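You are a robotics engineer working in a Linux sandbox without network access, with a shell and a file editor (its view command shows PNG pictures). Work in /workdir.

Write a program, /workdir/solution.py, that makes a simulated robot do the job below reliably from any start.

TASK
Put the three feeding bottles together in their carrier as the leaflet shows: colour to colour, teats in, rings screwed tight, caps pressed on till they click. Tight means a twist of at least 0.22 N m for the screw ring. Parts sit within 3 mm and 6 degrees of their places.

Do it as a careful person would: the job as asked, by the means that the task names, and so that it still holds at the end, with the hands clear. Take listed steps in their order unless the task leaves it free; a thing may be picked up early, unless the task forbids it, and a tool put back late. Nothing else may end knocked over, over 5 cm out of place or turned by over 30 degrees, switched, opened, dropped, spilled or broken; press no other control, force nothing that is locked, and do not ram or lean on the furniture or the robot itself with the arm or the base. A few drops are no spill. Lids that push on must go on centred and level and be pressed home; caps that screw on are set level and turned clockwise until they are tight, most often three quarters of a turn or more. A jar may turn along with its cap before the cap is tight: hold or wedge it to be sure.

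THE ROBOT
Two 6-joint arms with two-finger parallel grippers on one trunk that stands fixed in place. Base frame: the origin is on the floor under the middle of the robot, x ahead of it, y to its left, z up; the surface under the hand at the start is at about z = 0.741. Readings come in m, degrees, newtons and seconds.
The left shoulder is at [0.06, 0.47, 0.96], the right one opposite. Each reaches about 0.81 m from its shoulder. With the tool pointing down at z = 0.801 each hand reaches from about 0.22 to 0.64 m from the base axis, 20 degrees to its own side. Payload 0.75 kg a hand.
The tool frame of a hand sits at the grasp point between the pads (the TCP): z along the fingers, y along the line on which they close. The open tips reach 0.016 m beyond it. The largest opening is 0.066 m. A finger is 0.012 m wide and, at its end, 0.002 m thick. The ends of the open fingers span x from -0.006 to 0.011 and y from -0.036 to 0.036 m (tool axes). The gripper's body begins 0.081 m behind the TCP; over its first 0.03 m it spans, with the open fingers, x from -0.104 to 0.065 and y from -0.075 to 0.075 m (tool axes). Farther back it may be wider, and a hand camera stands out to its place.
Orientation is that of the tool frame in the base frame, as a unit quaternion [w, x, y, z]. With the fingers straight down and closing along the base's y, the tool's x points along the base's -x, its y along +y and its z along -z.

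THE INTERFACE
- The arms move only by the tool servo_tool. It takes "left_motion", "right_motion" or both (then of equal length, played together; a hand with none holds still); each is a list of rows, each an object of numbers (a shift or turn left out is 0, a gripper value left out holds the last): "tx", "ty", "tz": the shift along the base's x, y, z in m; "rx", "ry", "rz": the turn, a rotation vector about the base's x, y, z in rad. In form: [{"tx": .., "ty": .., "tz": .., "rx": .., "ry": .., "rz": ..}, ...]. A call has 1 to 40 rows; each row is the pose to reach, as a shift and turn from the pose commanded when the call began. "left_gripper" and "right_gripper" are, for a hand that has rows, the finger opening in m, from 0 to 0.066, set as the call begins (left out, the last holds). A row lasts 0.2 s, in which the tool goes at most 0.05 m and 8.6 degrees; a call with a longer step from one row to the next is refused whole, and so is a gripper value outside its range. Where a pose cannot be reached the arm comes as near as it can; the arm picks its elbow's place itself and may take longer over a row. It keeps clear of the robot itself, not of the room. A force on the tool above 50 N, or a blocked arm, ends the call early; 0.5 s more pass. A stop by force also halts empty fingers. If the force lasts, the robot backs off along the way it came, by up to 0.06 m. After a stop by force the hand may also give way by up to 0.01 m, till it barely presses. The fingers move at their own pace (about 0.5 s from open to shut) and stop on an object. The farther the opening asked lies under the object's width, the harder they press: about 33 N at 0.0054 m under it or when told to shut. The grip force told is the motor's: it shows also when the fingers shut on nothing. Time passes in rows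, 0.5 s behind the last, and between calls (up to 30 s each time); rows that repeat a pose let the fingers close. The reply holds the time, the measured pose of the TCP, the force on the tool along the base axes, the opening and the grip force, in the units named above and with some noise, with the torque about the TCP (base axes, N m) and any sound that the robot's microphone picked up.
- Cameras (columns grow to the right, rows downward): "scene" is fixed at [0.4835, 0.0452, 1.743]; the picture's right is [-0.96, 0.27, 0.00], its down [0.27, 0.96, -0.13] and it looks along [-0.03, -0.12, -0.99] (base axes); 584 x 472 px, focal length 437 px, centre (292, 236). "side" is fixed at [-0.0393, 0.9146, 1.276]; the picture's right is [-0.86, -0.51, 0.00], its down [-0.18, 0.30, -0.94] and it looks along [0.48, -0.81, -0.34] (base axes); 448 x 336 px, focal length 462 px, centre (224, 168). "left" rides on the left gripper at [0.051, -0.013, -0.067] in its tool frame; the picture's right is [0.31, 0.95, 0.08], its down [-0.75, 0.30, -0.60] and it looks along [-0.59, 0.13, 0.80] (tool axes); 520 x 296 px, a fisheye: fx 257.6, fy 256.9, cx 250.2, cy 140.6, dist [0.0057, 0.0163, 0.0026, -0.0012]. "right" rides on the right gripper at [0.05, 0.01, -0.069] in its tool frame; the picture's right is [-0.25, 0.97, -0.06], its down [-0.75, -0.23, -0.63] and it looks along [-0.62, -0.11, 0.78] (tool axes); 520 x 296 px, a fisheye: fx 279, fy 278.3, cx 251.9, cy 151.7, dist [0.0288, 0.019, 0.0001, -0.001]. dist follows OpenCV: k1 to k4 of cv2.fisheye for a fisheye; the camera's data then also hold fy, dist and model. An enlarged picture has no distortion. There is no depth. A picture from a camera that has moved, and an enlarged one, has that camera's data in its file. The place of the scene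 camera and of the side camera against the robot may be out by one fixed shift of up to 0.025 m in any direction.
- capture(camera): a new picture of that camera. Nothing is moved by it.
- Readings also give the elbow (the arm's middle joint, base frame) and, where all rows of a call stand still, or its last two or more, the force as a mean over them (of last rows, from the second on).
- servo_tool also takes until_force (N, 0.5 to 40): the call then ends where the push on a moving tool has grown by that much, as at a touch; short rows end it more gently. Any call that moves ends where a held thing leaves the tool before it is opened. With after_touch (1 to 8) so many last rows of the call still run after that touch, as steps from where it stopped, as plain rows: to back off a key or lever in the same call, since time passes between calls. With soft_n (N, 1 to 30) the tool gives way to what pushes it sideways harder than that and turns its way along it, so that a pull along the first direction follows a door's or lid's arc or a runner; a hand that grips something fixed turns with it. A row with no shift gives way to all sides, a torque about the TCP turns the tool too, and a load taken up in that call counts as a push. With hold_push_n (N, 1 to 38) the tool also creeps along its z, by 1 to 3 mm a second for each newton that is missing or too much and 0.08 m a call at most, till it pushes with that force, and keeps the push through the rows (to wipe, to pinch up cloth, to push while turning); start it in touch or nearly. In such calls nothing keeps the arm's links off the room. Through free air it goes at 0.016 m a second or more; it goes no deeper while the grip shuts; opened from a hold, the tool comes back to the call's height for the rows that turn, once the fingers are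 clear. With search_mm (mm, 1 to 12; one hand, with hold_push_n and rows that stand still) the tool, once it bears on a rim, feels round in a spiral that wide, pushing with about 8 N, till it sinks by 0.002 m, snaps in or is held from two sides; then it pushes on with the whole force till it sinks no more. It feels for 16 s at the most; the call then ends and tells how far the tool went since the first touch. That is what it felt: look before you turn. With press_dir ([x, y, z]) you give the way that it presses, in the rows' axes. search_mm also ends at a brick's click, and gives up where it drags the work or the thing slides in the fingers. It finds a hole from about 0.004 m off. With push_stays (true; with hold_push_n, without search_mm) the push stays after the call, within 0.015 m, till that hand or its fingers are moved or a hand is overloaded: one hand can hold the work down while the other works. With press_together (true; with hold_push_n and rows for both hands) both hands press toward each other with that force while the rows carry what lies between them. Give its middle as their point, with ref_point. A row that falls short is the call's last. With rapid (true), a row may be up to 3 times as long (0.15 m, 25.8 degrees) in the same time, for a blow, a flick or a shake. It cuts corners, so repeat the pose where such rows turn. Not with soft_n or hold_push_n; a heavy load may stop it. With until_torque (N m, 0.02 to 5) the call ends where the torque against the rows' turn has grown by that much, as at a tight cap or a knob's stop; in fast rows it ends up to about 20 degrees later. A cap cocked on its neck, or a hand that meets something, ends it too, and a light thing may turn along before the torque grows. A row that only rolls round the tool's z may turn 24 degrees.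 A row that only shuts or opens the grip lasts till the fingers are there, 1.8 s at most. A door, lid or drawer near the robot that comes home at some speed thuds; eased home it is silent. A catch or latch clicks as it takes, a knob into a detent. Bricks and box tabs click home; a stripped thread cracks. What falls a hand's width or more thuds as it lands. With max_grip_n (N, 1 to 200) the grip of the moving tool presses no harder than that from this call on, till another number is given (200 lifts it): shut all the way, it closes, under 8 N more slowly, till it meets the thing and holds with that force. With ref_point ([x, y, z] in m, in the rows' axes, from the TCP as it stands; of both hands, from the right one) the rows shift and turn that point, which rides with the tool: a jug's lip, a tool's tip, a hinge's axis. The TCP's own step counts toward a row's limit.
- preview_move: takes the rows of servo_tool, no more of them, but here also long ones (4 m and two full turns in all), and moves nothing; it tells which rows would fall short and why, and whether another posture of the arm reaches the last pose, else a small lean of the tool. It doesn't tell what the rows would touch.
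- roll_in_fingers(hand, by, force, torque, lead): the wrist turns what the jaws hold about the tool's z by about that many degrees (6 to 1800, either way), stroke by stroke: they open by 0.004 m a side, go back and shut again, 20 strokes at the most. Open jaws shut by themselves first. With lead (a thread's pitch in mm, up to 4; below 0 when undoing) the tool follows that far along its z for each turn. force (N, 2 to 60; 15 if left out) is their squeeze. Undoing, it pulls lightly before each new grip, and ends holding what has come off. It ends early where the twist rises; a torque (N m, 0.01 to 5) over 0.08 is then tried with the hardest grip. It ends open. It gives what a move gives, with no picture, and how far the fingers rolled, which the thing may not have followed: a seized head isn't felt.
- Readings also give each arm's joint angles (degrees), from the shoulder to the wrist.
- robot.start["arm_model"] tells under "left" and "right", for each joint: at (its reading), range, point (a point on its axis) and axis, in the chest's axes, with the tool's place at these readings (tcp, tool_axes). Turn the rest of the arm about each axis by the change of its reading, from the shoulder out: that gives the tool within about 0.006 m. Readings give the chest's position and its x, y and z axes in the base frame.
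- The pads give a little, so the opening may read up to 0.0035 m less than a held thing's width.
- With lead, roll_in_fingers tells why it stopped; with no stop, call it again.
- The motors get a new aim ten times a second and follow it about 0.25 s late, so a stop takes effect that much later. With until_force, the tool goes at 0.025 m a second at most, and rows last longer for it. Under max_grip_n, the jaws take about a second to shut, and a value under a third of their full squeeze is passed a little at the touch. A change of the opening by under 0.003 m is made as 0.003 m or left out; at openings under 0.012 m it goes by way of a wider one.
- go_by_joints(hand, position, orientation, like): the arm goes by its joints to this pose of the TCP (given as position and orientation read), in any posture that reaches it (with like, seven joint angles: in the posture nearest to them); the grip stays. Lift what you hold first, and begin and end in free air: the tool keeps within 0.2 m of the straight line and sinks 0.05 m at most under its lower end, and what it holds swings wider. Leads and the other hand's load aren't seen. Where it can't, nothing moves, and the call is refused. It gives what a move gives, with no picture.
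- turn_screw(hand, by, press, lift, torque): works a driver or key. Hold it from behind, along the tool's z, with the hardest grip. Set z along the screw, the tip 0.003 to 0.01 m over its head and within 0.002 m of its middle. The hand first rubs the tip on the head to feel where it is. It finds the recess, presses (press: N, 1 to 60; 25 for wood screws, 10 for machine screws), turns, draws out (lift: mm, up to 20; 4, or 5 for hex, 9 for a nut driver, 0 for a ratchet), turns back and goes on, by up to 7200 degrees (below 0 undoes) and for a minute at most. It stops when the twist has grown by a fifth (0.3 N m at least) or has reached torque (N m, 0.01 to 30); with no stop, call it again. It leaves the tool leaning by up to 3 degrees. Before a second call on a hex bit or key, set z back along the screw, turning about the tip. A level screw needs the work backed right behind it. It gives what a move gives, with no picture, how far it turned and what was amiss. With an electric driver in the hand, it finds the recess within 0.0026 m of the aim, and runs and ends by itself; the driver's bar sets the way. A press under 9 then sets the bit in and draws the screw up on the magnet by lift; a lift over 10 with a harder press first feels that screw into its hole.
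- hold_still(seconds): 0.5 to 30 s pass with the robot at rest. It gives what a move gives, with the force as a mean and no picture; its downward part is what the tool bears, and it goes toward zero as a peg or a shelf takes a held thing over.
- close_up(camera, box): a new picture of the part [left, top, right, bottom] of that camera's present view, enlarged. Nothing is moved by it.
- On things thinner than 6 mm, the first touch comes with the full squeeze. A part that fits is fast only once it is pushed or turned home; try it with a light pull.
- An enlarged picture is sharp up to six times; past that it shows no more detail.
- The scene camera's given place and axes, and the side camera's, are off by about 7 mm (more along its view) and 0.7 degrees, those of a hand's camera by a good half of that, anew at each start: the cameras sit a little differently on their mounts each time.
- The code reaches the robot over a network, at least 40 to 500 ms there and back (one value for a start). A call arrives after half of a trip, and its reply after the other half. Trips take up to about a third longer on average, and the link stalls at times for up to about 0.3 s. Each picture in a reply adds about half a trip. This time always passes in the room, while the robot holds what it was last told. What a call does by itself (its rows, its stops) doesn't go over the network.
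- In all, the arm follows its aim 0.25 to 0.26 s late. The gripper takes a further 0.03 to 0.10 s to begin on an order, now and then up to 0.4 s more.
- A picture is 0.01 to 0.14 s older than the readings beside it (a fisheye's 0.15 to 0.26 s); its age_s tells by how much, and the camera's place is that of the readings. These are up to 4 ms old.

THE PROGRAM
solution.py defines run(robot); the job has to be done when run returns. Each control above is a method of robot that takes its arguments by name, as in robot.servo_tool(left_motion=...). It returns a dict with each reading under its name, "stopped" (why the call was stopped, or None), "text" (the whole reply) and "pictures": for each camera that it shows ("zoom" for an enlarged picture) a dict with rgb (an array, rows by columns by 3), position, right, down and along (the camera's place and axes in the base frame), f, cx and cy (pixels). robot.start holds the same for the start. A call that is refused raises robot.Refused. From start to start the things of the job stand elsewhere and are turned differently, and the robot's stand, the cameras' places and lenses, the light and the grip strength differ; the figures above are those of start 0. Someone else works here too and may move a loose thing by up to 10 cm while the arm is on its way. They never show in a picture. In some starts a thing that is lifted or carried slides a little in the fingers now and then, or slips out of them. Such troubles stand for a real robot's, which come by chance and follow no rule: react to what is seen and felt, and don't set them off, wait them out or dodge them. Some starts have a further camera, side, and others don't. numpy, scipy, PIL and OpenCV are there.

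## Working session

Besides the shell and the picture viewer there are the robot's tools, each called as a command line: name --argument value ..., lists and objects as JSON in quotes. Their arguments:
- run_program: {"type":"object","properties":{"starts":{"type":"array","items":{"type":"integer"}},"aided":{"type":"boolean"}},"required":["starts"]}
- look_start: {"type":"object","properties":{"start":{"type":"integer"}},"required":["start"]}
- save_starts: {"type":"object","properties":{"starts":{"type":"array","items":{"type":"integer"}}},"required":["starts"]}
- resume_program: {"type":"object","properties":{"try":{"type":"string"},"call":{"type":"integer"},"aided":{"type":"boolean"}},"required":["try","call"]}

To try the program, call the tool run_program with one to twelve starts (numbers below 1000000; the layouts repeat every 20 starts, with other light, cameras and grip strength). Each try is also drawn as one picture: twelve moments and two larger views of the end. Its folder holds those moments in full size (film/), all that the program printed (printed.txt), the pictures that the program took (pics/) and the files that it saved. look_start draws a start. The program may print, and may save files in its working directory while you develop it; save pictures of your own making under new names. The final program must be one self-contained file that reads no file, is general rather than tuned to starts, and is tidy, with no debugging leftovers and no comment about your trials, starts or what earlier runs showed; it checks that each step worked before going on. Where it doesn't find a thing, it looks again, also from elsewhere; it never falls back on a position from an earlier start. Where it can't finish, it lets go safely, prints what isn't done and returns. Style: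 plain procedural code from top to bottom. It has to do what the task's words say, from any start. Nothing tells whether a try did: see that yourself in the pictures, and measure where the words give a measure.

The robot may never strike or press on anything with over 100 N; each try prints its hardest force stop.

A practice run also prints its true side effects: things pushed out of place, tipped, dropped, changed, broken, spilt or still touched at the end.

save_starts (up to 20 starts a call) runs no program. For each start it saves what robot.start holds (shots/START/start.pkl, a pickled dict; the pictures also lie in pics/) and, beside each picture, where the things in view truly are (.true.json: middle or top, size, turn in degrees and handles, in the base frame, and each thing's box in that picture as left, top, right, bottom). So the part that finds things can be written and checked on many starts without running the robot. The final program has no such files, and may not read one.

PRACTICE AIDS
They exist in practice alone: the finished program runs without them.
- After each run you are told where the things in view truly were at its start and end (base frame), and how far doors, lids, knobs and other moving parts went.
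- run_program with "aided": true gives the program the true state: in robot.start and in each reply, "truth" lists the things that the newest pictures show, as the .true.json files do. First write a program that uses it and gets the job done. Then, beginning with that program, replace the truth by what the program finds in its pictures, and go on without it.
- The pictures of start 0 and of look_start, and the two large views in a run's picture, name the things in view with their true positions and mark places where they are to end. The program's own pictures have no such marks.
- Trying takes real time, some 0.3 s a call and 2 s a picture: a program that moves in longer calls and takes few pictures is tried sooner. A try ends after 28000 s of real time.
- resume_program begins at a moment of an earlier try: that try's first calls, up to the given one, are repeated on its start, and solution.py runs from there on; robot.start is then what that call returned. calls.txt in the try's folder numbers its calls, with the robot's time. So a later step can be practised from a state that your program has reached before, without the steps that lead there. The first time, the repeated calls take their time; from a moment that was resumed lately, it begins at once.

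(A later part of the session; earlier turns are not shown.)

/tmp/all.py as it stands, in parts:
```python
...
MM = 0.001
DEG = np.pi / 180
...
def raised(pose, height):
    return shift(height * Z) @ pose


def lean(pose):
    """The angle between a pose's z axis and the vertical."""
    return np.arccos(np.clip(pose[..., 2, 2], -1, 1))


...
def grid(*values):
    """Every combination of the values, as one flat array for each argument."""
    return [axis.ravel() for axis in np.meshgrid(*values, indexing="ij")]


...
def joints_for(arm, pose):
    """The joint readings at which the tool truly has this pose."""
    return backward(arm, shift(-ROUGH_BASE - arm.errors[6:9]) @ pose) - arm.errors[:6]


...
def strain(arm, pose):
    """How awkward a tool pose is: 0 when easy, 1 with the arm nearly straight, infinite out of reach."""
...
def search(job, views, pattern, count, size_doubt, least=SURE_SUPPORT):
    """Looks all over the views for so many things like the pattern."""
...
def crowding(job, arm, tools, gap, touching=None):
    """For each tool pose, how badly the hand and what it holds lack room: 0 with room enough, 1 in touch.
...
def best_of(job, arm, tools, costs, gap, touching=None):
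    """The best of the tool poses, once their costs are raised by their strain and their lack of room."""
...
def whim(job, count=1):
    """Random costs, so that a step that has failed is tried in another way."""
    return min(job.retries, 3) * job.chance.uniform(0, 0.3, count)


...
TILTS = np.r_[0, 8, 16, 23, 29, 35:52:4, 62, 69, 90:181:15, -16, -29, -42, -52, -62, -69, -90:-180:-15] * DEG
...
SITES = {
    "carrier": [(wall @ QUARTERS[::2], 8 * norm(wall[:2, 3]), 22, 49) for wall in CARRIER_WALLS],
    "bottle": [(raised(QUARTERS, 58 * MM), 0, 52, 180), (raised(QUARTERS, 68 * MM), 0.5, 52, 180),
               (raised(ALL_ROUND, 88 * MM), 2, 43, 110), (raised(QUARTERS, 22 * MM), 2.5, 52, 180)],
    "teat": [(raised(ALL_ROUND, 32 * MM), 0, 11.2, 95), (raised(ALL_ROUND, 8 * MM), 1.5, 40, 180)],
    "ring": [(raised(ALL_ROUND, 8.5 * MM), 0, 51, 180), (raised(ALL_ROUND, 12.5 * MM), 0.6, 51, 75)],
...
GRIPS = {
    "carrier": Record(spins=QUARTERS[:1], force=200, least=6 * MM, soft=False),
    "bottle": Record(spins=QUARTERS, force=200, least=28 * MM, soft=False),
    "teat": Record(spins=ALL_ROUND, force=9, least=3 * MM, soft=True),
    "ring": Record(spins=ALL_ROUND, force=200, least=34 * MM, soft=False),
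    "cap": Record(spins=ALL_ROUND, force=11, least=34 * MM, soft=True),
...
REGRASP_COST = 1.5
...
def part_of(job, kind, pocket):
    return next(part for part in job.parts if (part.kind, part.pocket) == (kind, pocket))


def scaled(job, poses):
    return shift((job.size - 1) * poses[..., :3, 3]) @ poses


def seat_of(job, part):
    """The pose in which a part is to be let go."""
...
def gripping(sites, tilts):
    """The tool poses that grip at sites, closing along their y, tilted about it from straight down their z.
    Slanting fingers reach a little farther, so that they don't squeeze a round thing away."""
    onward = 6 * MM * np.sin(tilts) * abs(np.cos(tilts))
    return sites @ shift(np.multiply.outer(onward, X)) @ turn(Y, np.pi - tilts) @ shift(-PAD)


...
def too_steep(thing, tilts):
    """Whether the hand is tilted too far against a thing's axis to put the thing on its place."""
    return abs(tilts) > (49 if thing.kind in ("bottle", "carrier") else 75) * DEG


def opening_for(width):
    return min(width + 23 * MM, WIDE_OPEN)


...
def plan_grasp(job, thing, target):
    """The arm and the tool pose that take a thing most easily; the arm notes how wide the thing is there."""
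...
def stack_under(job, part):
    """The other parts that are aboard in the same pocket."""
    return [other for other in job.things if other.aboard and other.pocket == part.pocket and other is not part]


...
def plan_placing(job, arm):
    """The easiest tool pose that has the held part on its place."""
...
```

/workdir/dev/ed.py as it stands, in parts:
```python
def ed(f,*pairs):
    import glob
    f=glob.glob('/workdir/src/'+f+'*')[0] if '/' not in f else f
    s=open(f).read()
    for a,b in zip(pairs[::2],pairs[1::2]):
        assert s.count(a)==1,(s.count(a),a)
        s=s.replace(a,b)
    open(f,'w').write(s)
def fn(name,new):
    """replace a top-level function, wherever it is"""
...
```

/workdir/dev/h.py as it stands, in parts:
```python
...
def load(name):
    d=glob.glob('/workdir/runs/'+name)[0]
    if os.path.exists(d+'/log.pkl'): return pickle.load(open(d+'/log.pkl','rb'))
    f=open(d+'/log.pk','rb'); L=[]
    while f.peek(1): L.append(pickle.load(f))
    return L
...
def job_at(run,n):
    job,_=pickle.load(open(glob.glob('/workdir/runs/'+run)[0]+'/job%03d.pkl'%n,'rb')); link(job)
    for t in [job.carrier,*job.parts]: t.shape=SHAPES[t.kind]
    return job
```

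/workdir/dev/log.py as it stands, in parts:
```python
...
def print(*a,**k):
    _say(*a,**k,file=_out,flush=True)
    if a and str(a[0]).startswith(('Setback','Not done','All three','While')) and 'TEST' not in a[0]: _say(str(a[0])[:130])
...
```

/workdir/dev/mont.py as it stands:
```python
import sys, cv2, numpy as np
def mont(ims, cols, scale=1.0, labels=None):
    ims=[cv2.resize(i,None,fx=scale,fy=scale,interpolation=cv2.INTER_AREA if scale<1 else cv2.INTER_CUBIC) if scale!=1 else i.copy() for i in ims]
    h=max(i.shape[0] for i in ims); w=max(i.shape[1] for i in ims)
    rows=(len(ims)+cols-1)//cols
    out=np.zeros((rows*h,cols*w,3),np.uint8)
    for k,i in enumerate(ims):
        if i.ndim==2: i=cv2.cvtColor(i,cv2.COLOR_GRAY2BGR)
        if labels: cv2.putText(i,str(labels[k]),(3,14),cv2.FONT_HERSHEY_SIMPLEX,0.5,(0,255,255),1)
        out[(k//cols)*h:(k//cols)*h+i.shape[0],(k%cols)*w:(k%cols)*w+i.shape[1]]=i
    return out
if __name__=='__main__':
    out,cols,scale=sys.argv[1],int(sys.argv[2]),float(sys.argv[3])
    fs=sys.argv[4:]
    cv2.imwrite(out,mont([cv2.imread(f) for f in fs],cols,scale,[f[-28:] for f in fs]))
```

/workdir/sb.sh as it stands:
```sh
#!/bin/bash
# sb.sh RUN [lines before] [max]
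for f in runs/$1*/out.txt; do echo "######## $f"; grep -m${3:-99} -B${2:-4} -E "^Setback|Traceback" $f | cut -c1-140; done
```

View /workdir/v/a.png

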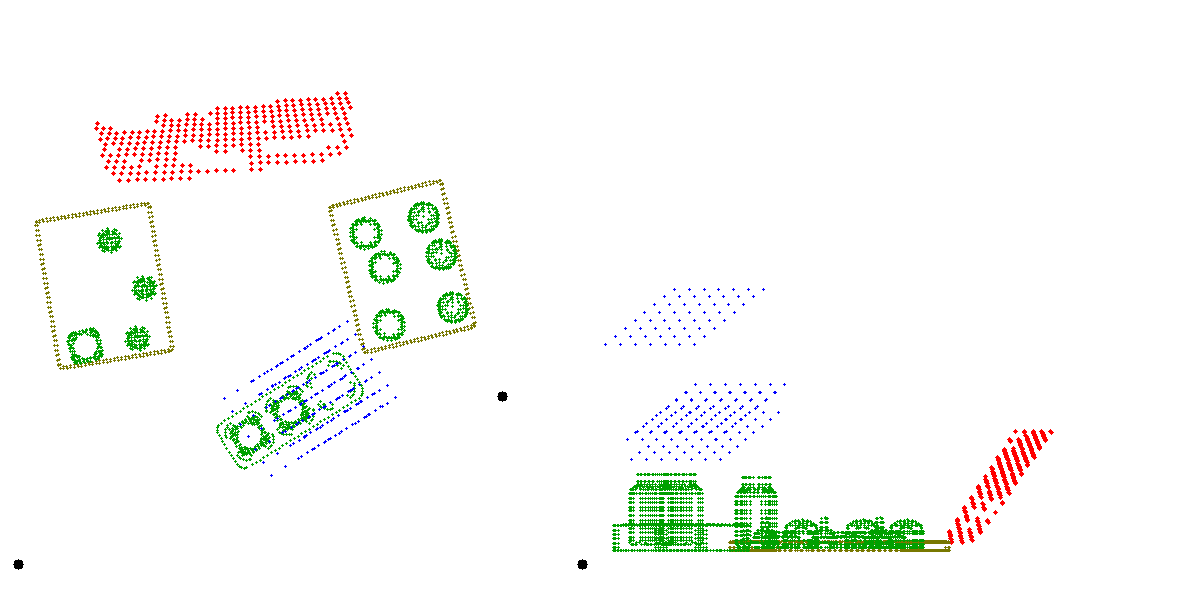

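```bash
cd /workdir && cp -r src src_bak7 && cat dev/ed.py && python3 - <<'E'
exec(open('/workdir/dev/ed.py').read())
fn('grasps','''def placing_costs(job, arm, thing, holds, target, gap):
    """For each way to hold a thing, how awkward it is to bring the thing to the target, spun as suits best."""
    placings = target @ GRIPS[thing.kind].spins[:, None] @ holds
    rolls = joints_for(arm, placings)[..., 5] - joints_for(arm, thing.pose @ holds)[:, 5]
    costs = strain(arm, raised(placings, 0.04)) + 9 * (abs(rolls) > np.pi) + 9 * too_steep(thing, np.pi - lean(holds))
    usable = costs < 9
    if usable.any():
        distinct, which = np.unique(placings[usable].round(6), axis=0, return_inverse=True)
        lack = crowding(job, arm, distinct, gap, [thing, job.carrier, *stack_under(job, thing)])
        costs[usable] += (4 if thing is job.carrier else 1.2) * lack[which.ravel()]
    return costs.min(0)


def grasps(job, arm, thing, target):
    """For each of a thing's sets of sites, the arm's best grasp there: easy now, and also at the target if possible."""
    for sites, cost, width, steepest in SITES[thing.kind]:
        numbers, tilts = grid(range(len(sites)), TILTS[abs(TILTS) <= steepest * DEG])
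        holds = gripping(scaled(job, sites)[numbers], tilts)
        tools, width = thing.pose @ holds, job.size * width * MM
        later = placing_costs(job, arm, thing, holds, target, opening_for(width))
        if thing is not job.carrier:
            later = np.minimum(later, REGRASP_COST) + np.minimum(strain(arm, raised(tools, 0.06)), 2) / 2
        now = (cost + whim(job) + whim(job, len(tools))
               + (np.minimum(tilts ** 2, abs(tilts)) + (np.pi - lean(tools)) ** 2) / 2)
        plan = best_of(job, arm, tools, now + later + 99 * (lean(tools) < 115 * DEG), [opening_for(width), width],
                       [thing, *stack_under(job, thing)])
        plan.width = width
        yield plan
''')
E
cat > dev/g3.py <<'E'
exec(open('/workdir/dev/h.py').read())
import re,resource
for run in sys.argv[1:]:
    txt=open(glob.glob('/workdir/runs/'+run)[0]+'/out.txt').read()
    for m in re.finditer(r'==== (\w+) (\w+) call (\d+) t \d+\n(.*)\n(?:.*\n){0,8}?(.*place cost.*)\n',txt):
        col,kind,n=m[1],m[2],int(m[3])
        job=job_at(run,n); part=part_of(job,kind,col)
        if part not in job.things or any(a.held for a in job.arms): continue
        print('##',run,col,kind,'OLD',m[4][8:70],m[5][:20])
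        t=time.time(); arm,tool=plan_grasp(job,part,seat_of(job,part)); t=time.time()-t
        arm.held,arm.hold=part,inv(tool)@part.pose
        plan_placing(job,arm); print('   time %.1f'%t)
print(resource.getrusage(0).ru_maxrss/1e3)
E
python3 dev/g3.py 053_start438 | cut -c1-125 | paste - - - - | sed 's/\[[^]]*\]//g; s/  */ /g' | cut -c16-220
```

```text
def ed(f,*pairs):
    import glob
    f=glob.glob('/workdir/src/'+f+'*')[0] if '/' not in f else f
    s=open(f).read()
    for a,b in zip(pairs[::2],pairs[1::2]):
        assert s.count(a)==1,(s.count(a),a)
        s=s.replace(a,b)
    open(f,'w').write(s)
def fn(name,new):
    """replace a top-level function, wherever it is"""
    import glob,re
    for f in glob.glob('/workdir/src/p*.py'):
        s=open(f).read(); m=re.search(r'^def %s\(.*?(?=\n\n\n|\Z)'%name,s,re.S|re.M)
        if m:
            rest=s[m.end():]
            if new.strip(): s=s[:m.start()]+new.strip('\n')+(rest or '\n')
            else: s=s[:m.start()].rstrip('\n')+(rest or '\n') if not s[:m.start()].rstrip('\n').split('\n')[-1].startswith('# ---') else s[:m.start()]+rest.lstrip('\n')
            open(f,'w').write(s); return
    raise KeyError(name)
 pink bottle OLD left cost 0.01 tilt 0 strain 0.00 crowd 0.00 site 59 hold 0 	 place cost 0.00 	 time 0.2
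 blue bottle OLD left cost 0.02 tilt 8 strain 0.00 crowd 0.00 site 59 hold 8 	 place cost 0.03 	 time 0.2
 green bottle OLD left cost 0.21 tilt 23 strain 0.00 crowd 0.00 site 59 hold 23 place cost 6.24 	 place cost 1.25 	 time 0.3
 green bottle OLD left cost 0.50 tilt 23 strain 0.00 crowd 0.00 site 59 hold 23 place cost 8.31 	 place cost 0.37 	 time 0.2
 pink teat OLD left cost 0.06 tilt 8 strain 0.02 crowd 0.00 site 33 hold 8 	 place cost 0.00 	 time 0.5
 blue teat OLD left cost 0.03 tilt 8 strain 0.00 crowd 0.00 site 33 hold 8 	 place cost 0.00 	 time 0.6
 green teat OLD left cost 0.26 tilt 29 strain 0.00 crowd 0.00 site 33 hold 29 place cost 0.08 	 place cost 0.08 	 time 0.6
 pink ring OLD right cost 1.57 tilt 16 strain 0.00 crowd 0.19 site 9 hold 16 place cost 0.41 	 place cost 0.35 	 time 0.9
 blue ring OLD right cost 0.92 tilt 29 strain 0.23 crowd 0.08 site 9 hold 29 place cost 0.01 	 place cost 0.02 	 time 0.6
 green ring OLD right cost 0.17 tilt 23 strain 0.00 crowd 0.00 site 9 hold 23 place cost 0.00 	 place cost 0.01 	 time 0.6
 pink cap OLD right cost 1.87 tilt 23 strain 0.24 crowd 0.22 site 17 hold 2 place cost 0.06 	 place cost 0.08 	 time 1.0
 blue cap OLD right cost 2.54 tilt 0 strain 0.00 crowd 0.25 site 17 hold 0 place cost 0.72 	 place cost 0.70 	 time 1.3
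 green cap OLD right cost 0.88 tilt 16 strain 0.16 crowd 0.04 site 17 hold 1 place cost 0.01 	 place cost 0.05 	 time 1.0
```

```bash
cd /workdir && for s in 421 435 430 434 437; do ./sb.sh 053_start$s 9; done 2>&1 | cut -c1-150; grep -n "stopped" runs/053_start431/out.txt | cut -c1-250
```

```text
######## runs/053_start421/out.txt
map residual 1.0
   tray 0.94#0 0.90#1 next 0.00    #46 fit carrier sup 0.93 share 1.00 d[ 0.  -0.1  0.   0.   0.   0. ] E[-0.3 -0.2 -0.2] tilt 0/0 yaw -0
 b 0.80 b 0.85 b 0.90 t 0.99 t 0.99 t 0.98 r 0.93 r 0.96 r 0.94 c 0.88 c 0.92 c 0.89 missing []
tray E [-1.1  0.9] [-0.6 -2. ]
==== carrier call 46 t 112
   slide [-283.6  164.4   15. ] [-22.6 -38.9  30. ] work 0.18 clear [35. 35. 35. 35. 35. 35. 35. 35. 35. 35. 35. 35.]
   grasp right cost 0.41 tilt 16 strain 0.02 crowd 0.00 site 22 hold 16 [ 30.  49.  68.  15.  53. -59.]
    #48 fit carrier sup 0.06 share 0.66 d[ -0.9  -2.5   0.    0.    0.  -10.5] E[ 79.7 -46.9  -0.2] tilt 0/0 yaw 1
    #48 fit carrier sup 0.09 share 0.62 d[-11.2  -8.8   0.    0.    0.  -15.8] E[ 69.3 -53.2  -0.2] tilt 0/0 yaw -4
Setback: the carrier isn't where it was
######## runs/053_start435/out.txt
   tray 0.93#0 0.86#1 next 0.00    #45 fit carrier sup 0.94 share 1.00 d[ 0.   0.   0.   0.   0.  -0.1] E[ 0.3 -0.   0. ] tilt 0/0 yaw 0
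 b 0.81 b 0.84 b 0.84 t 0.97 t 0.94 t 0.98 r 0.93 r 0.95 r 0.95 c 0.90 c 0.89 c 0.90 missing []
tray E [-1.8  0.8] [-0.8 -1.9]
tray E [-0.2 -0.6] [-3.3 -1.6]
==== carrier call 45 t 120
   slide [-213.   -76.5   15. ] [-15.2  42.3  15. ] work 0.19 clear [25. 30. 30. 30. 30. 35. 35. 35. 35. 35. 35. 35.]
   grasp left cost 0.38 tilt 8 strain 0.04 crowd 0.00 site 22 hold 8 [-42.  50.  65.  -7.  59.  65.]
    #47 fit carrier sup 0.02 share 0.88 d[ 0.8 -0.8  0.   0.   0.   3. ] E[-97.9 -21.    0. ] tilt 0/0 yaw 2
    #47 fit carrier sup 0.03 share 0.88 d[-4.9 -1.4  0.   0.   0.  29.5] E[-103.6  -21.6    0. ] tilt 0/0 yaw 29
Setback: the carrier isn't where it was
######## runs/053_start430/out.txt
      [457] push 22 roll 101 off[ 0.2  0.1  0.1 -0.2 -0.2  0.2] F[ 2.  5. 18.] T0.71 g47.7
      turned 599 E[-0.1  0.2  0.7] tilt 0/0
   tray 0.96#1 0.94#0 next 0.00    #466 fit carrier+ sup 0.80 share 0.86 d[0.5 0.  0.  0.  0.  0. ] E[-0.3  0.1  0.1] tilt 0/0 yaw -0
 r 0.97 c 0.85 c 0.81 c 0.88 missing []
==== green ring call 466 t 838
   grasp right cost 1.62 tilt 23 strain 0.00 crowd 0.26 site 8 hold 23 [ 45.  42.  90. -29.  41.  82.]
    #468 fit ring sup 0.91 share 0.87 d[-0.5  0.9  0.   0.   0.   0. ] E[-1.   0.7 -0.3] tilt 0/0
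    #470 fit ring sup 0.03 share 0.86 d[-4.6 -0.5  0.   0.   0.   0. ] E[-88.6   9.   -0.3] tilt 0/0
    #470 fit ring sup 0.04 share 0.87 d[-5.7 -9.4  0.   0.   0.   0. ] E[-89.7   0.   -0.3] tilt 0/0
Setback: the green ring isn't where it was
--
    #640 fit ring+ sup 0.71 share 0.28 d[-0.   0.4 -0.   0.1 -0.1  0. ] E[0.7 0.5 0.7] tilt 0/0
      top 0.87 share 0.28
 (-2.1 -0.0 17.6|2) (-1.8 0.9 12.9|3) (-0.2 -0.2 7.7|2) (0.7 0.4 4.5|6) (1.2 0.5 2.8|7) (1.5 0.6 1.2|7)
    #647 fit held cap sup 0.57 share 0.70 d[ 0.3 -0.1  0.1 -0.   1.7  0. ] E[ 0.2 -0.4  0.2] tilt 6/2
    #647 fit held cap sup 0.62 share 0.71 d[ 0.2 -0.  -0.   0.2  4.6 -0. ] E[ 0.5 -0.2  0. ] tilt 6/5
    #647 fit held cap sup 0.68 share 0.70 d[-0.1  0.1 -0.6  2.   8.6  0.3] E[ 0.9 -0.1 -0.5] tilt 6/10
      down [-0.4  0.2 -0.1] lean 9.5
   set down at [ 520. -440.   -0.] lean 0
 (-0.3 -1.0 10.1|3) (-1.4 -1.1 4.3|2) (-1.7 -1.3 1.3|7) (-1.1 -1.5 0.1|10)
Setback: the blue cap doesn't go down to its place
######## runs/053_start434/out.txt
 (2.2 0.4 12.0|2) (1.5 -0.9 6.3|2) (1.8 -0.7 1.8|2) (-1.3 0.8 -1.2|2)
    #497 fit held ring sup 0.89 share 0.73 d[ 0.1 -0.  -0.1 -0.   0.1 -0. ] E[ 0.1  0.1 -0.9] tilt 0/0
    #497 fit teat+ sup 0.43 share 0.21 d[ 1.9 -1.5  0.5  0.3  0.4 -0. ] E[ 1.3  3.3 -0.1] tilt 0/0
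      top 0.56 share 0.21
 (-2.1 -2.1 15.2|2) (-2.1 -2.3 8.7|2) (-1.5 -2.6 0.1|-0)
    #501 fit held ring sup 0.90 share 0.66 d[ 0.2 -0.  -0.1 -0.  -0.5 -0. ] E[-0.3  0.1 -1.3] tilt 1/1
      down [-1.4  2.3 -1.1] lean 0.2
    #506 fit ring sup 0.95 share 0.61 d[-2.1 -3.2 -2.   1.3 -0.4  0. ] E[ 0.1  0.1 -1.1] tilt 0/1
      miss [-2.1  3.2 -2. ] lean 0.9
Setback: the green ring sits askew
######## runs/053_start437/out.txt
    #537 fit teat+ sup 0.44 share 0.21 d[ 1.  -0.6  0.4  0.3  0.3  0. ] E[1.2 2.9 0.2] tilt 0/0
      top 0.55 share 0.21
 (0.7 -2.9 16.3|2) (-0.9 -0.6 13.1|3) (-0.8 -0.2 8.3|2) (-0.8 1.5 7.2|7) (-1.1 1.8 6.8|11)
      wriggled 6.8 -> 6.6
      wriggled 6.6 -> 6.5
    #545 fit held ring sup 0.88 share 0.70 d[ 0.2 -0.1 -0.1 -0.1  1.2  0. ] E[0.4 0.7 0.4] tilt 1/1
      down [1.7 0.9 5.5] lean 0.8
   set down at [ 240. -160.    0.] lean 0
 (-0.2 0.6 9.4|3) (-1.1 0.0 4.1|2) (-1.1 0.6 2.4|11)
Setback: the green ring doesn't go down to its place
51:      [128] stopped: stopped in row 5 (left hand): the force on the tool changed by as much as was asked; the commanded pose now lies on the row's line, as far along as th; heard: None
53:Setback: the left hand stopped short of the blue bottle
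169:      [277] stopped: stopped in row 1 (left hand): the force on the tool passed its limit at 50 N (the readings are from after the stop); the commanded pose is now the mea; heard: None
530: (-0.0 -0.5 10.2|2) (0.1 -0.5 5.2|2) (0.5 0.2 1.1|4) (0.6 0.5 1.1|6) (0.9 0.7 1.1|6)      [723] stopped: ; heard: snap
563:      [764] stopped: ; heard: snap
593:      [809] stopped: ; heard: snap
```

```bash
cd /workdir && sed -n 150,185p runs/053_start431/out.txt | cut -c1-190; echo; grep -B22 -m1 "^Setback" runs/053_start434/out.txt | head -16 | cut -c1-150;  grep -B22 -m1 "^Setback" runs/053_start437/out.txt | head -15| cut -c1-150
```

```text
==== green teat call 256 t 459
   grasp left cost 0.11 tilt 16 strain 0.02 crowd 0.00 site 31 hold 16 [-20.  49.  68.   2.  47.  -7.]
    #258 fit teat sup 0.77 share 0.65 d[-2.2 -0.1  0.   0.   0.   0. ] E[-1.8  1.   0.2] tilt 0/0
    #260 fit teat sup 0.80 share 0.70 d[ 0.1 -0.1  0.   0.   0.   0. ] E[-1.7  0.9  0.2] tilt 0/0
      [262]  off[-0.4  0.6 -1.6 -0.   0.2  0.1] F[-6.  2.  1.] T0.00 g34.0
      gap 8.8 force 8
    #265 fit held teat sup 0.85 share 0.53 d[-0.2 -0.4 -0.6 -0.1 -0.3  0. ] E[-1.9  0.5 -0.9] tilt 0/0
   place cost 0.00 [-59.  19. 103.  -1.  43.   2.]
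   place cost 0.00 [-59.  19. 103.  -1.  43.   2.]
    #267 fit held teat sup 0.83 share 0.51 d[ 0.1  0.  -0.2  0.1 -0.3 -0. ] E[0.6 0.7 2.8] tilt 20/20
    #267 fit carrier+ sup 0.64 share 0.30 d[-0.3  1.4  0.   0.   0.  -0.3] E[ 0.4 -2.1 -0.8] tilt 0/0 yaw -1
    #267 fit bottle sup 0.69 share 0.63 d[ 0.1 -0.2  0.4 -0.   0.1  0. ] E[ 0.3 -1.   0.1] tilt 0/0 yaw 0
      top 0.68 share 0.63
 (-1.0 -0.0 9.7|3) (-0.7 -0.7 5.2|2) (-0.6 -0.1 -0.1|2)
    #272 fit held teat sup 0.84 share 0.50 d[-0.  -0.  -0.2  0.  -0.2 -0. ] E[-0.3 -0.   2.9] tilt 1/0
    #272 fit carrier+ sup 0.66 share 0.24 d[ 0.   0.2  0.   0.   0.  -0. ] E[ 0.3 -2.1 -0.8] tilt 0/0 yaw -1
    #272 fit bottle sup 0.72 share 0.28 d[ 0.2 -0.1  0.1  0.1  0.  -0. ] E[ 0.1 -0.9 -0.1] tilt 0/0 yaw 0
      top 0.72 share 0.28
 (-0.5 -0.4 16.9|2) (1.5 0.6 11.8|3) (1.0 1.0 6.5|2) (1.6 -0.5 4.7|8) (2.6 -2.8 4.4|14)
      [277] stopped: stopped in row 1 (left hand): the force on the tool passed its limit at 50 N (the readings are from after the stop); the commanded pose is now the mea; heard: None
      wriggled 4.4 -> 4.4
      wriggled 4.4 -> 4.9
    #280 fit held teat sup 0.82 share 0.52 d[-0.8 -0.1 -0.6 -0.3  0.8  0. ] E[-0.8  0.6  2.2] tilt 1/1
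      down [-1.3 -1.8  3.2] lean 0.7
    #285 fit carrier+ sup 0.56 share 0.23 d[-0.3 -1.   0.   0.   0.   0.3] E[ 1.3 -2.2 -0.8] tilt 0/0 yaw -1
    #285 fit carrier+ sup 0.56 share 0.23 d[-0.3 -1.1  0.   0.   0.   0.3] E[ 1.4 -2.2 -0.8] tilt 0/0 yaw -1
    #285 fit teat sup 0.83 share 0.65 d[-0.1  1.4  2.   0.2  0.2 -0.1] E[0.5 0.2 0.8] tilt 0/0
      miss [ 1.4 -0.2  2. ] lean 0.3
==== pink ring call 285 t 501
   grasp right cost 0.08 tilt 0 strain 0.00 crowd 0.01 site 8 hold 0 [29. 48. 74.  2. 59. 29.]
    #288 fit ring sup 0.94 share 1.00 d[-0.6  0.1  0.   0.   0.  -0. ] E[-0.7  0.3 -0.1] tilt 0/0
    #290 fit ring sup 0.93 share 1.00 d[ 0.1  0.   0.   0.   0.  -0. ] E[-0.7  0.3 -0.1] tilt 0/0
      [292]  off[ 0.7  0.1  2.4 -0.   0.   0.2] F[1. 0. 2.] T0.02 g66.1
      gap 48.4 force 33
    #295 fit held ring sup 0.88 share 0.84 d[-0.   0.2 -0.2 -0.1 -0.8  0. ] E[ 0.   0.2 -0.2] tilt 0/1
   place cost 0.00 [54. 32. 82.  3. 67. 25.]

 r 0.94 c 0.86 c 0.87 c 0.87 missing []
==== green ring call 480 t 976
   grasp right cost 0.29 tilt 23 strain 0.00 crowd 0.00 site 8 hold 23 [ 19.  42.  87. -13.  29.  17.]
    #482 fit ring sup 0.89 share 0.83 d[-0.5 -0.3  0.   0.   0.   0. ] E[-0.8 -0.6 -0.2] tilt 0/0
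    #484 fit ring sup 0.92 share 0.86 d[-0.3  0.1  0.   0.   0.   0. ] E[-1.  -0.5 -0.2] tilt 0/0
      [486]  off[-0.9  1.4  0.5 -0.1 -0.2 -0. ] F[-7. -2.  2.] T0.00 g66.0
      gap 46.5 force 33
    #489 fit held ring sup 0.84 share 0.73 d[ 1.3  0.2 -0.  -0.1 -0.1 -0. ] E[-0.7 -0.5 -0. ] tilt 0/0
   place cost 0.27 [ 64.  44.  62.   8.  52. -29.]
   place cost 0.27 [ 64.  44.  62.   8.  52. -29.]
    #491 fit held ring sup 0.91 share 0.73 d[ 0.4 -0.1 -0.3  0.  -0.4 -0. ] E[ 0.  -0.2 -0.4] tilt 0/0
    #491 fit teat+ sup 0.69 share 0.62 d[-0.5 -0.4  0.2  0.1 -0.1 -0. ] E[ 0.5  0.2 -0.6] tilt 0/0
      top 0.79 share 0.62
 (2.2 0.4 12.0|2) (1.5 -0.9 6.3|2) (1.8 -0.7 1.8|2) (-1.3 0.8 -1.2|2)
    #497 fit held ring sup 0.89 share 0.73 d[ 0.1 -0.  -0.1 -0.   0.1 -0. ] E[ 0.1  0.1 -0.9] tilt 0/0
    #497 fit teat+ sup 0.43 share 0.21 d[ 1.9 -1.5  0.5  0.3  0.4 -0. ] E[ 1.3  3.3 -0.1] tilt 0/0
   grasp right cost 0.22 tilt 23 strain 0.00 crowd 0.00 site 9 hold 23 [ 15.  38.  93.  34.  41. -79.]
    #523 fit ring sup 0.82 share 0.89 d[-0.8 -1.5  0.   0.   0.  -0. ] E[-1.  -1.6  0.2] tilt 0/0
    #525 fit ring sup 0.81 share 0.86 d[-0.1 -0.   0.   0.   0.  -0. ] E[-1.1 -1.6  0.2] tilt 0/0
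      [527]  off[ 0.3 -0.3 -0.2  0.1 -0.2 -0.1] F[-6. -2.  3.] T0.11 g66.0
      gap 50.0 force 33
    #530 fit held ring sup 0.86 share 0.77 d[ 1.9  0.2 -0.8  0.1  0.  -0. ] E[-0.5 -1.  -0.9] tilt 0/0
   place cost 0.10 [ 63.  40.  68.  18.  53. -36.]
   place cost 0.10 [ 63.  40.  68.  18.  53. -36.]
    #532 fit held ring sup 0.88 share 0.77 d[ 0.6 -0.1 -0.3  0.1 -0.5  0. ] E[ 0.1 -0.3  1.7] tilt 1/0
    #532 fit teat+ sup 0.72 share 0.62 d[ 0.  -0.4  0.6  0.   0.   0. ] E[ 1.2  0.9 -0.3] tilt 0/0
      top 0.82 share 0.62
 (0.2 0.6 12.0|3) (0.6 0.0 7.0|2) (0.6 -1.2 -0.1|2)
    #537 fit held ring sup 0.90 share 0.77 d[ 0.2 -0.1 -0.2 -0.  -0.1  0. ] E[-0.2 -0.2  1.1] tilt 1/0
    #537 fit teat+ sup 0.44 share 0.21 d[ 1.  -0.6  0.4  0.3  0.3  0. ] E[1.2 2.9 0.2] tilt 0/0
      top 0.55 share 0.21
```

```bash
cd /workdir && cat > dev/nl.py <<'E'
import re,glob,sys,numpy as np
np.set_printoptions(precision=2,suppress=True,linewidth=200)
R={}
for pre in sys.argv[1:]:
  for f in sorted(glob.glob('runs/%s*/out.txt'%pre)):
    L=open(f).read().split('\n')
    seq=[];held=None
    for l in L:
        m=re.match(r'\s+#(\d+) fit (held )?(\S+) sup (\S+) share (\S+) d\[(.*?)\] E\[(.*?)\]',l)
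        if m:
            E=np.array(m[7].split(),float)
            if m[2]: held=(int(m[1]),m[3],E)
            elif held and held[0]==int(m[1]) and not m[3].startswith('carrier'):
                seq.append((held[1],float(m[4]),float(m[5]),np.array(m[6].split(),float),E,held[2],f,m[1]))
        if 'place cost' in l: seq=[]
        if l.strip().startswith('down') and len(seq)==2:
            a,b=seq; R.setdefault(a[0],[]).append((np.hypot(*(a[4]-b[5])[:2]),np.hypot(*(b[4]-b[5])[:2]),b[1],b[2],np.hypot(*b[3][:2])))
for k,v in R.items():
    v=np.array(v); print(k,len(v),'far',np.percentile(v[:,0],[50,90,100]),'near',np.percentile(v[:,1],[50,90,100]))
    for lo,hi in((0,.5),(.5,.6),(.6,.7),(.7,1)):
        w=v[(v[:,2]>=lo)&(v[:,2]<hi)]
        if len(w): print('   sup',lo,hi,len(w),'far',np.percentile(w[:,0],[50,90,100]),'near',np.percentile(w[:,1],[50,90,100]),'share',w[:,3].mean().round(2))
E
python3 dev/nl.py 053 052 051 050 049 048 047; python3 - <<'E'
exec(open('/workdir/dev/h.py').read())
L=load('053_start431')
for i in range(271,281):
    n,kw,r=L[i]
    if 'left_position' in r: print(i,n,np.array(r['left_position'])*1000,r['left_wrist_force'],r['left_torque'],r['left_finger_gap'],len(kw.get('left_motion',[])),(r['stopped'] or '')[:300], np.array(list(kw['left_motion'][0].values()))*1000)
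E
```

```text
ring 56 far [0.86 1.76 2.55] near [1.05 2.11 3.42]
   sup 0 0.5 16 far [0.7  1.51 2.1 ] near [0.89 3.12 3.42] share 0.23
   sup 0.5 0.6 22 far [0.9  1.63 2.55] near [1.03 1.68 2.28] share 0.26
   sup 0.6 0.7 14 far [1.08 1.83 2.15] near [1.51 1.99 2.12] share 0.23
   sup 0.7 1 4 far [0.59 1.57 1.91] near [1.02 1.64 1.8 ] share 0.3
cap 51 far [0.82 1.39 2.68] near [0.8 1.4 4.2]
   sup 0 0.5 3 far [0.5  0.74 0.81] near [2.12 3.78 4.2 ] share 0.24
   sup 0.5 0.6 7 far [0.82 1.59 1.9 ] near [1.   1.39 1.73] share 0.25
   sup 0.6 0.7 12 far [0.75 1.34 1.36] near [0.65 1.09 1.4 ] share 0.27
   sup 0.7 1 29 far [0.91 1.47 2.68] near [0.8  1.36 1.9 ] share 0.32
teat 55 far [1.03 1.97 2.98] near [0.85 1.96 2.61]
   sup 0 0.5 2 far [0.32 0.39 0.41] near [0.56 0.77 0.82] share 0.26
   sup 0.5 0.6 5 far [1.03 1.73 2.  ] near [0.89 1.64 1.9 ] share 0.28
   sup 0.6 0.7 27 far [1.02 2.45 2.98] near [0.81 2.16 2.61] share 0.32
   sup 0.7 1 21 far [1.13 1.91 2.15] near [0.91 1.75 2.  ] share 0.31
271 servo_tool [291.8  74.9 888. ] [-0.1, -0.3, 2.4] [0.17, 0.07, -0.05] 0.0086 1  [ 0.49  0.49 -5.    0.    0.    0.  ]
273 servo_tool [293.8  75.8 882.9] [-0.7, -1.4, 3.2] [0.16, 0.04, -0.04] 0.0086 1  [ 0.36  0.27 -5.    0.    0.    0.  ]
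274 servo_tool [293.3  76.2 877.5] [0.6, -2.0, 2.3] [0.13, 0.06, 0.0] 0.0086 1  [-1.04 -0.4  -5.    0.    0.    0.  ]
275 servo_tool [293.8  74.9 875.7] [-0.4, 0.1, 7.5] [0.18, 0.05, -0.04] 0.0086 1  [-0.67 -0.72 -5.    0.    0.    0.  ]
276 servo_tool [294.6  73.1 875.4] [-0.4, 1.2, 14.2] [0.1, 0.13, -0.08] 0.0088 1  [-1.1   0.38 -4.28  0.    0.    0.  ]
277 servo_tool [294.5  74.3 875.4] [-1.3, 2.9, -0.7] [-0.18, -0.05, 0.02] 0.0094 16 stopped in row 1 (left hand): the force on the tool passed its limit at 50 N (the readings are from after the stop); the commanded pose is now the measured one [ 0.56  0.58  0.    0.    0.   32.25]
278 servo_tool [295.   74.2 875.9] [-0.6, 1.6, -0.3] [-0.07, 0.0, 0.03] 0.0088 16  [ 1.13  1.16  0.   -0.    0.   64.5 ]
279 servo_tool [294.8  74.1 875.9] [-0.3, 2.1, -1.1] [-0.16, 0.0, 0.02] 0.0088 1  [ 0.37 -0.56  3.68 -5.1  -4.25  1.33]
```

```bash
cd /workdir && cat src/p3_fit.py
```

```text
# ---------------------------------------------------------------- fitting shapes to pictures

# Shares of an outline that lie on the picture's edges.
FAIR_SUPPORT, SURE_SUPPORT, GOOD_SUPPORT, CERTAIN_SUPPORT = 0.35, 0.5, 0.6, 0.7
LEAST_SUPPORT = {"carrier": 0.4, "bottle": 0.35, "teat": 0.38, "ring": 0.5, "cap": 0.42}
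GROWTH = np.repeat([[0], [0], [1]], 3, axis=0)


def edge_strength(steps, contrasts):
    """How much colour steps across an edge look like the contrast expected there."""
    return np.maximum(dot(steps, contrasts.astype(np.float32)) + 0.55 * np.sqrt(dot(steps, steps)), 0)


def slopes_of(view, width):
    """The picture's colour steps to the right and downward, blurred to this width."""
    blurred = cv2.GaussianBlur(view.lab, (0, 0), width)
    return [cv2.Sobel(blurred, -1, *order, scale=0.3 * width) for order in ((1, 0), (0, 1))]


def likeness(job, view, line, poses, slopes):
    """For each pose, the sum over an outline's points of how clear an edge (0 to 1) runs along there."""
    spots = pixels(view, job.size * line.points, poses)
    rightward, downward = (sample(slope, spots) for slope in slopes)
    right, down = line.inward.T[..., None].astype(np.float32)
    across, along = rightward * right + downward * down, rightward * down - downward * right
    strength = edge_strength(across, line.contrasts)
    clarity = strength / (strength + 12) * dot(across, across) / (dot(across, across) + 4 * dot(along, along) + 1e-6)
    return np.where(in_picture(view, spots), clarity, 0.2).sum(-1)


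def find_edges(job, view, line, reach):
    """Notes the picture's edge next to each point of an outline, how clear it is, and how many points lie on one."""
    spots = pixels(view, job.size * line.points, line.thing.pose)
    offsets = np.arange(-reach - 1.5, reach + 1.6, 0.5)
    across = spots[:, None] + offsets[:, None] * line.inward[:, None]
    along = line.inward[:, None, ::-1] * [1, -1]
    colours = np.array([sample(view.lab, across + aside * along) for aside in (-1.5, 0, 1.5)])
    steps = (colours[:, :, 4:] + colours[:, :, 3:-1] - colours[:, :, 1:-3] - colours[:, :, :-4]).mean(0) / 3
    strength = edge_strength(steps, line.contrasts[:, None])
    before, here, after, offsets = strength[:, :-2], strength[:, 1:-1], strength[:, 2:], offsets[3:-3]
    askew = norm(colours[2] - colours[0], axis=-1)[:, 3:-3] / 3 / (norm(steps, axis=-1)[:, 1:-1] + 1e-6)
    peaks = np.where((here > before) & (here >= after), here, 0)
    aligned = 1 / (1 + (np.minimum(askew, 9) / 0.4) ** 4)
    exact = offsets + (peaks > 0) * (before - after) / np.minimum(before + after - 2 * here, -1e-6) / 4
    best = np.arange(len(spots)), (peaks * aligned * np.exp(-(offsets / (0.7 * reach)) ** 2)).argmax(1)
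    line.found = spots + exact[best][:, None] * line.inward
    line.clarity = aligned[best] * peaks[best] ** 2 / (peaks[best] ** 2 + 6)
    hits = line.clarity * np.exp(-(exact[best] / (2.5 * edge_doubt(view, line))) ** 2)
    line.support = np.prod([hits[part].mean() ** part.mean() for part in (line.marked, ~line.marked) if part.any()])


def edge_doubt(view, line):
    """By how many pixels a true edge may lie off the shape's outline."""
    return 0.45 + 0.25 * MM * view.focus[0] / norm(line.thing.pose[:3, 3] - view.pose[:3, 3])


def edge_flow(job, view, line, frame, spread):
    """How far an outline's points move inward in the picture for each of the spread's twists in a frame."""
    nudged = frame @ twist(1e-5 * np.vstack([spread.T, 0 * spread.T[0]])) @ inv(frame) @ line.thing.pose
    spots = pixels(view, job.size * line.points, nudged)
    return dot(spots[:-1] - spots[-1], line.inward).T / 1e-5


def edge_misses(job, view, line, leeway):
    """How far inward the found edges lie from an outline, and what weight each deserves."""
    misses = ((line.found - pixels(view, job.size * line.points, line.thing.pose)) * line.inward).sum(1)
    doubt = edge_doubt(view, line)
    weights = line.clarity / (1 + (misses / (leeway * doubt)) ** 2) ** 2
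    return misses, weights * min(line.spacing, 5) / 25 / doubt ** 2


def outlines(job, view, things, count):
    hiding = things + [other for other in job.things if other not in things]
    hiding += [stand_under(job, arm) for arm in job.arms]
    if view.arm and things[0].kind != "fingertip":
        hiding += fingers(job, view.pose @ inv(camera_in_tool(view.arm)), view.gap)
    lines = [outline(job, view, thing, hiding, count * (1 + len(thing.shape.marks) // 3)) for thing in things]
    return [line for line in lines if line.share > 0.12]


def shows(job, view, thing):
    return any(line.share > 0.2 for line in outlines(job, view, [thing], 40))


def fit(job, view, things, frame, spread):
    """Moves the things together onto their edges in the picture and returns their outlines there.
    The spread's columns are the likely twists in the frame."""
    starts, unity = [inv(frame) @ thing.pose for thing in things], np.eye(len(spread.T))

    def put(amount):
        for thing, start in zip(things, starts):
            thing.pose = frame @ twist(spread @ amount) @ start

    lines = outlines(job, view, things, max(16, 48 // len(things)))
    if not lines:
        return []
    flow = np.vstack([edge_flow(job, view, line, frame, spread) for line in lines])
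    stiffness = flow.T @ flow / len(flow)
    span, best = 1.5 * np.sqrt(np.trace(stiffness)), 0 * unity[:1]
    while span > 2:
        scatter = np.linalg.cholesky(inv(unity / 1.5 + stiffness / span ** 2))
        count = int(np.clip(40 * span, 200, 2000))
        jumps = job.chance.normal(size=(count, len(unity))) @ scatter.T
        tries = np.vstack([best, job.chance.choice(best, count) + jumps])
        slopes = slopes_of(view, np.clip(span / 5, 1.2, 6))
        motions = frame @ twist(tries @ spread.T) @ inv(frame)
        scores = sum(likeness(job, view, line, motions @ line.thing.pose, slopes) for line in lines)
        best = tries[np.argsort(0.002 * (tries ** 2).sum(1) - scores / len(flow))[:8]]
        span = min(span / 2, 12)
    amount = best[0]
    put(amount)
    for reach in (5, 3):
        lines = outlines(job, view, things, 80)
        for line in lines:
            find_edges(job, view, line, reach)
            line.flow = edge_flow(job, view, line, frame @ twist(spread @ amount), spread)
        for leeway in (1.5 * reach, reach, 0.7 * reach):
            matrix, pull = unity.copy(), -amount
            for line in lines:
                misses, weights = edge_misses(job, view, line, leeway)
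                matrix += line.flow.T * weights @ line.flow
                pull += line.flow.T * weights @ misses
            amount = amount + np.linalg.solve(matrix, pull)
            put(amount)
    for line in lines:
        find_edges(job, view, line, 3)
    return lines


def support_of(lines):
    """The share of the outlines' points that lie on edges of the picture."""
    return sum(line.support * len(line.points) for line in lines) / max(sum(len(line.points) for line in lines), 15)


def spread_of(doubt):
    return np.diag(doubt * np.repeat([MM, DEG, 0.01], 3)[:len(doubt)])


def refit(job, view, things, frame, *doubts):
    """Fits things together within ever wider doubts (mm, degrees and percent of stretch, in the frame) until they
    fit well; a further fit has to be clearly better to count. Returns their support."""
    starts = poses = [thing.pose for thing in things]
    support = 0.1
    for doubt in doubts:
        set_poses(things, starts)
        lines = fit(job, view, things, frame, spread_of(doubt))
        note_fit(job, view, things, lines, frame, starts[0])  #D
        if support_of(lines) > support + 0.1:
            support, poses = support_of(lines), [thing.pose for thing in things]
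        if support > GOOD_SUPPORT:
            break
    set_poses(things, poses)
    return support
```

```bash
cd /workdir && cat > dev/nl2.py <<'E'
import re,glob,sys,numpy as np
np.set_printoptions(precision=2,suppress=True,linewidth=200)
R=[]
for pre in sys.argv[1:]:
  for f in sorted(glob.glob('runs/%s*/out.txt'%pre)):
    L=open(f).read().split('\n')
    for l,nx in zip(L,L[1:]):
        m=re.search(r'#(\d+) fit (\S+) sup (\S+) share (\S+) d\[(.*?)\] E\[(.*?)\]',l)
        if m and nx.strip().startswith('top'):
            R.append((m[2],float(m[3]),float(m[4]),np.hypot(*np.array(m[5].split(),float)[:2]),np.hypot(*np.array(m[6].split(),float)[:2])))
print(len(R))
for k in sorted({r[0] for r in R}):
    v=np.array([r[1:] for r in R if r[0]==k])
    for name,w in(('low',v[v[:,0]<.5]),('high',v[v[:,0]>=.5])):
        if len(w): print(k,name,len(w),'share',np.percentile(w[:,1],[0,50,100]),'d',np.percentile(w[:,2],[50,90,100]),'E',np.percentile(w[:,3],[50,90,100]))
E
python3 dev/nl2.py 053 052 051 050 049 048 047
```

```text
724
bottle low 5 share [0.22 0.3  0.65] d [0.42 2.11 3.18] E [ 0.71 45.59 75.03]
bottle high 143 share [0.16 0.53 0.69] d [0.28 0.71 1.25] E [ 0.61  1.29 45.24]
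cap+ high 76 share [0.5  0.76 0.78] d [0.36 0.67 0.98] E [0.63 0.97 1.39]
ring+ low 4 share [0.23 0.24 0.82] d [1.74 2.59 2.82] E [ 2.54 13.29 17.65]
ring+ high 354 share [0.2  0.88 1.  ] d [0.32 0.78 1.66] E [ 0.54  1.08 45.7 ]
teat+ low 16 share [0.17 0.23 0.3 ] d [0.42 1.91 2.42] E [0.79 3.16 3.55]
teat+ high 126 share [0.   0.53 1.  ] d [0.56 1.17 2.27] E [ 0.77  1.66 45.3 ]
```

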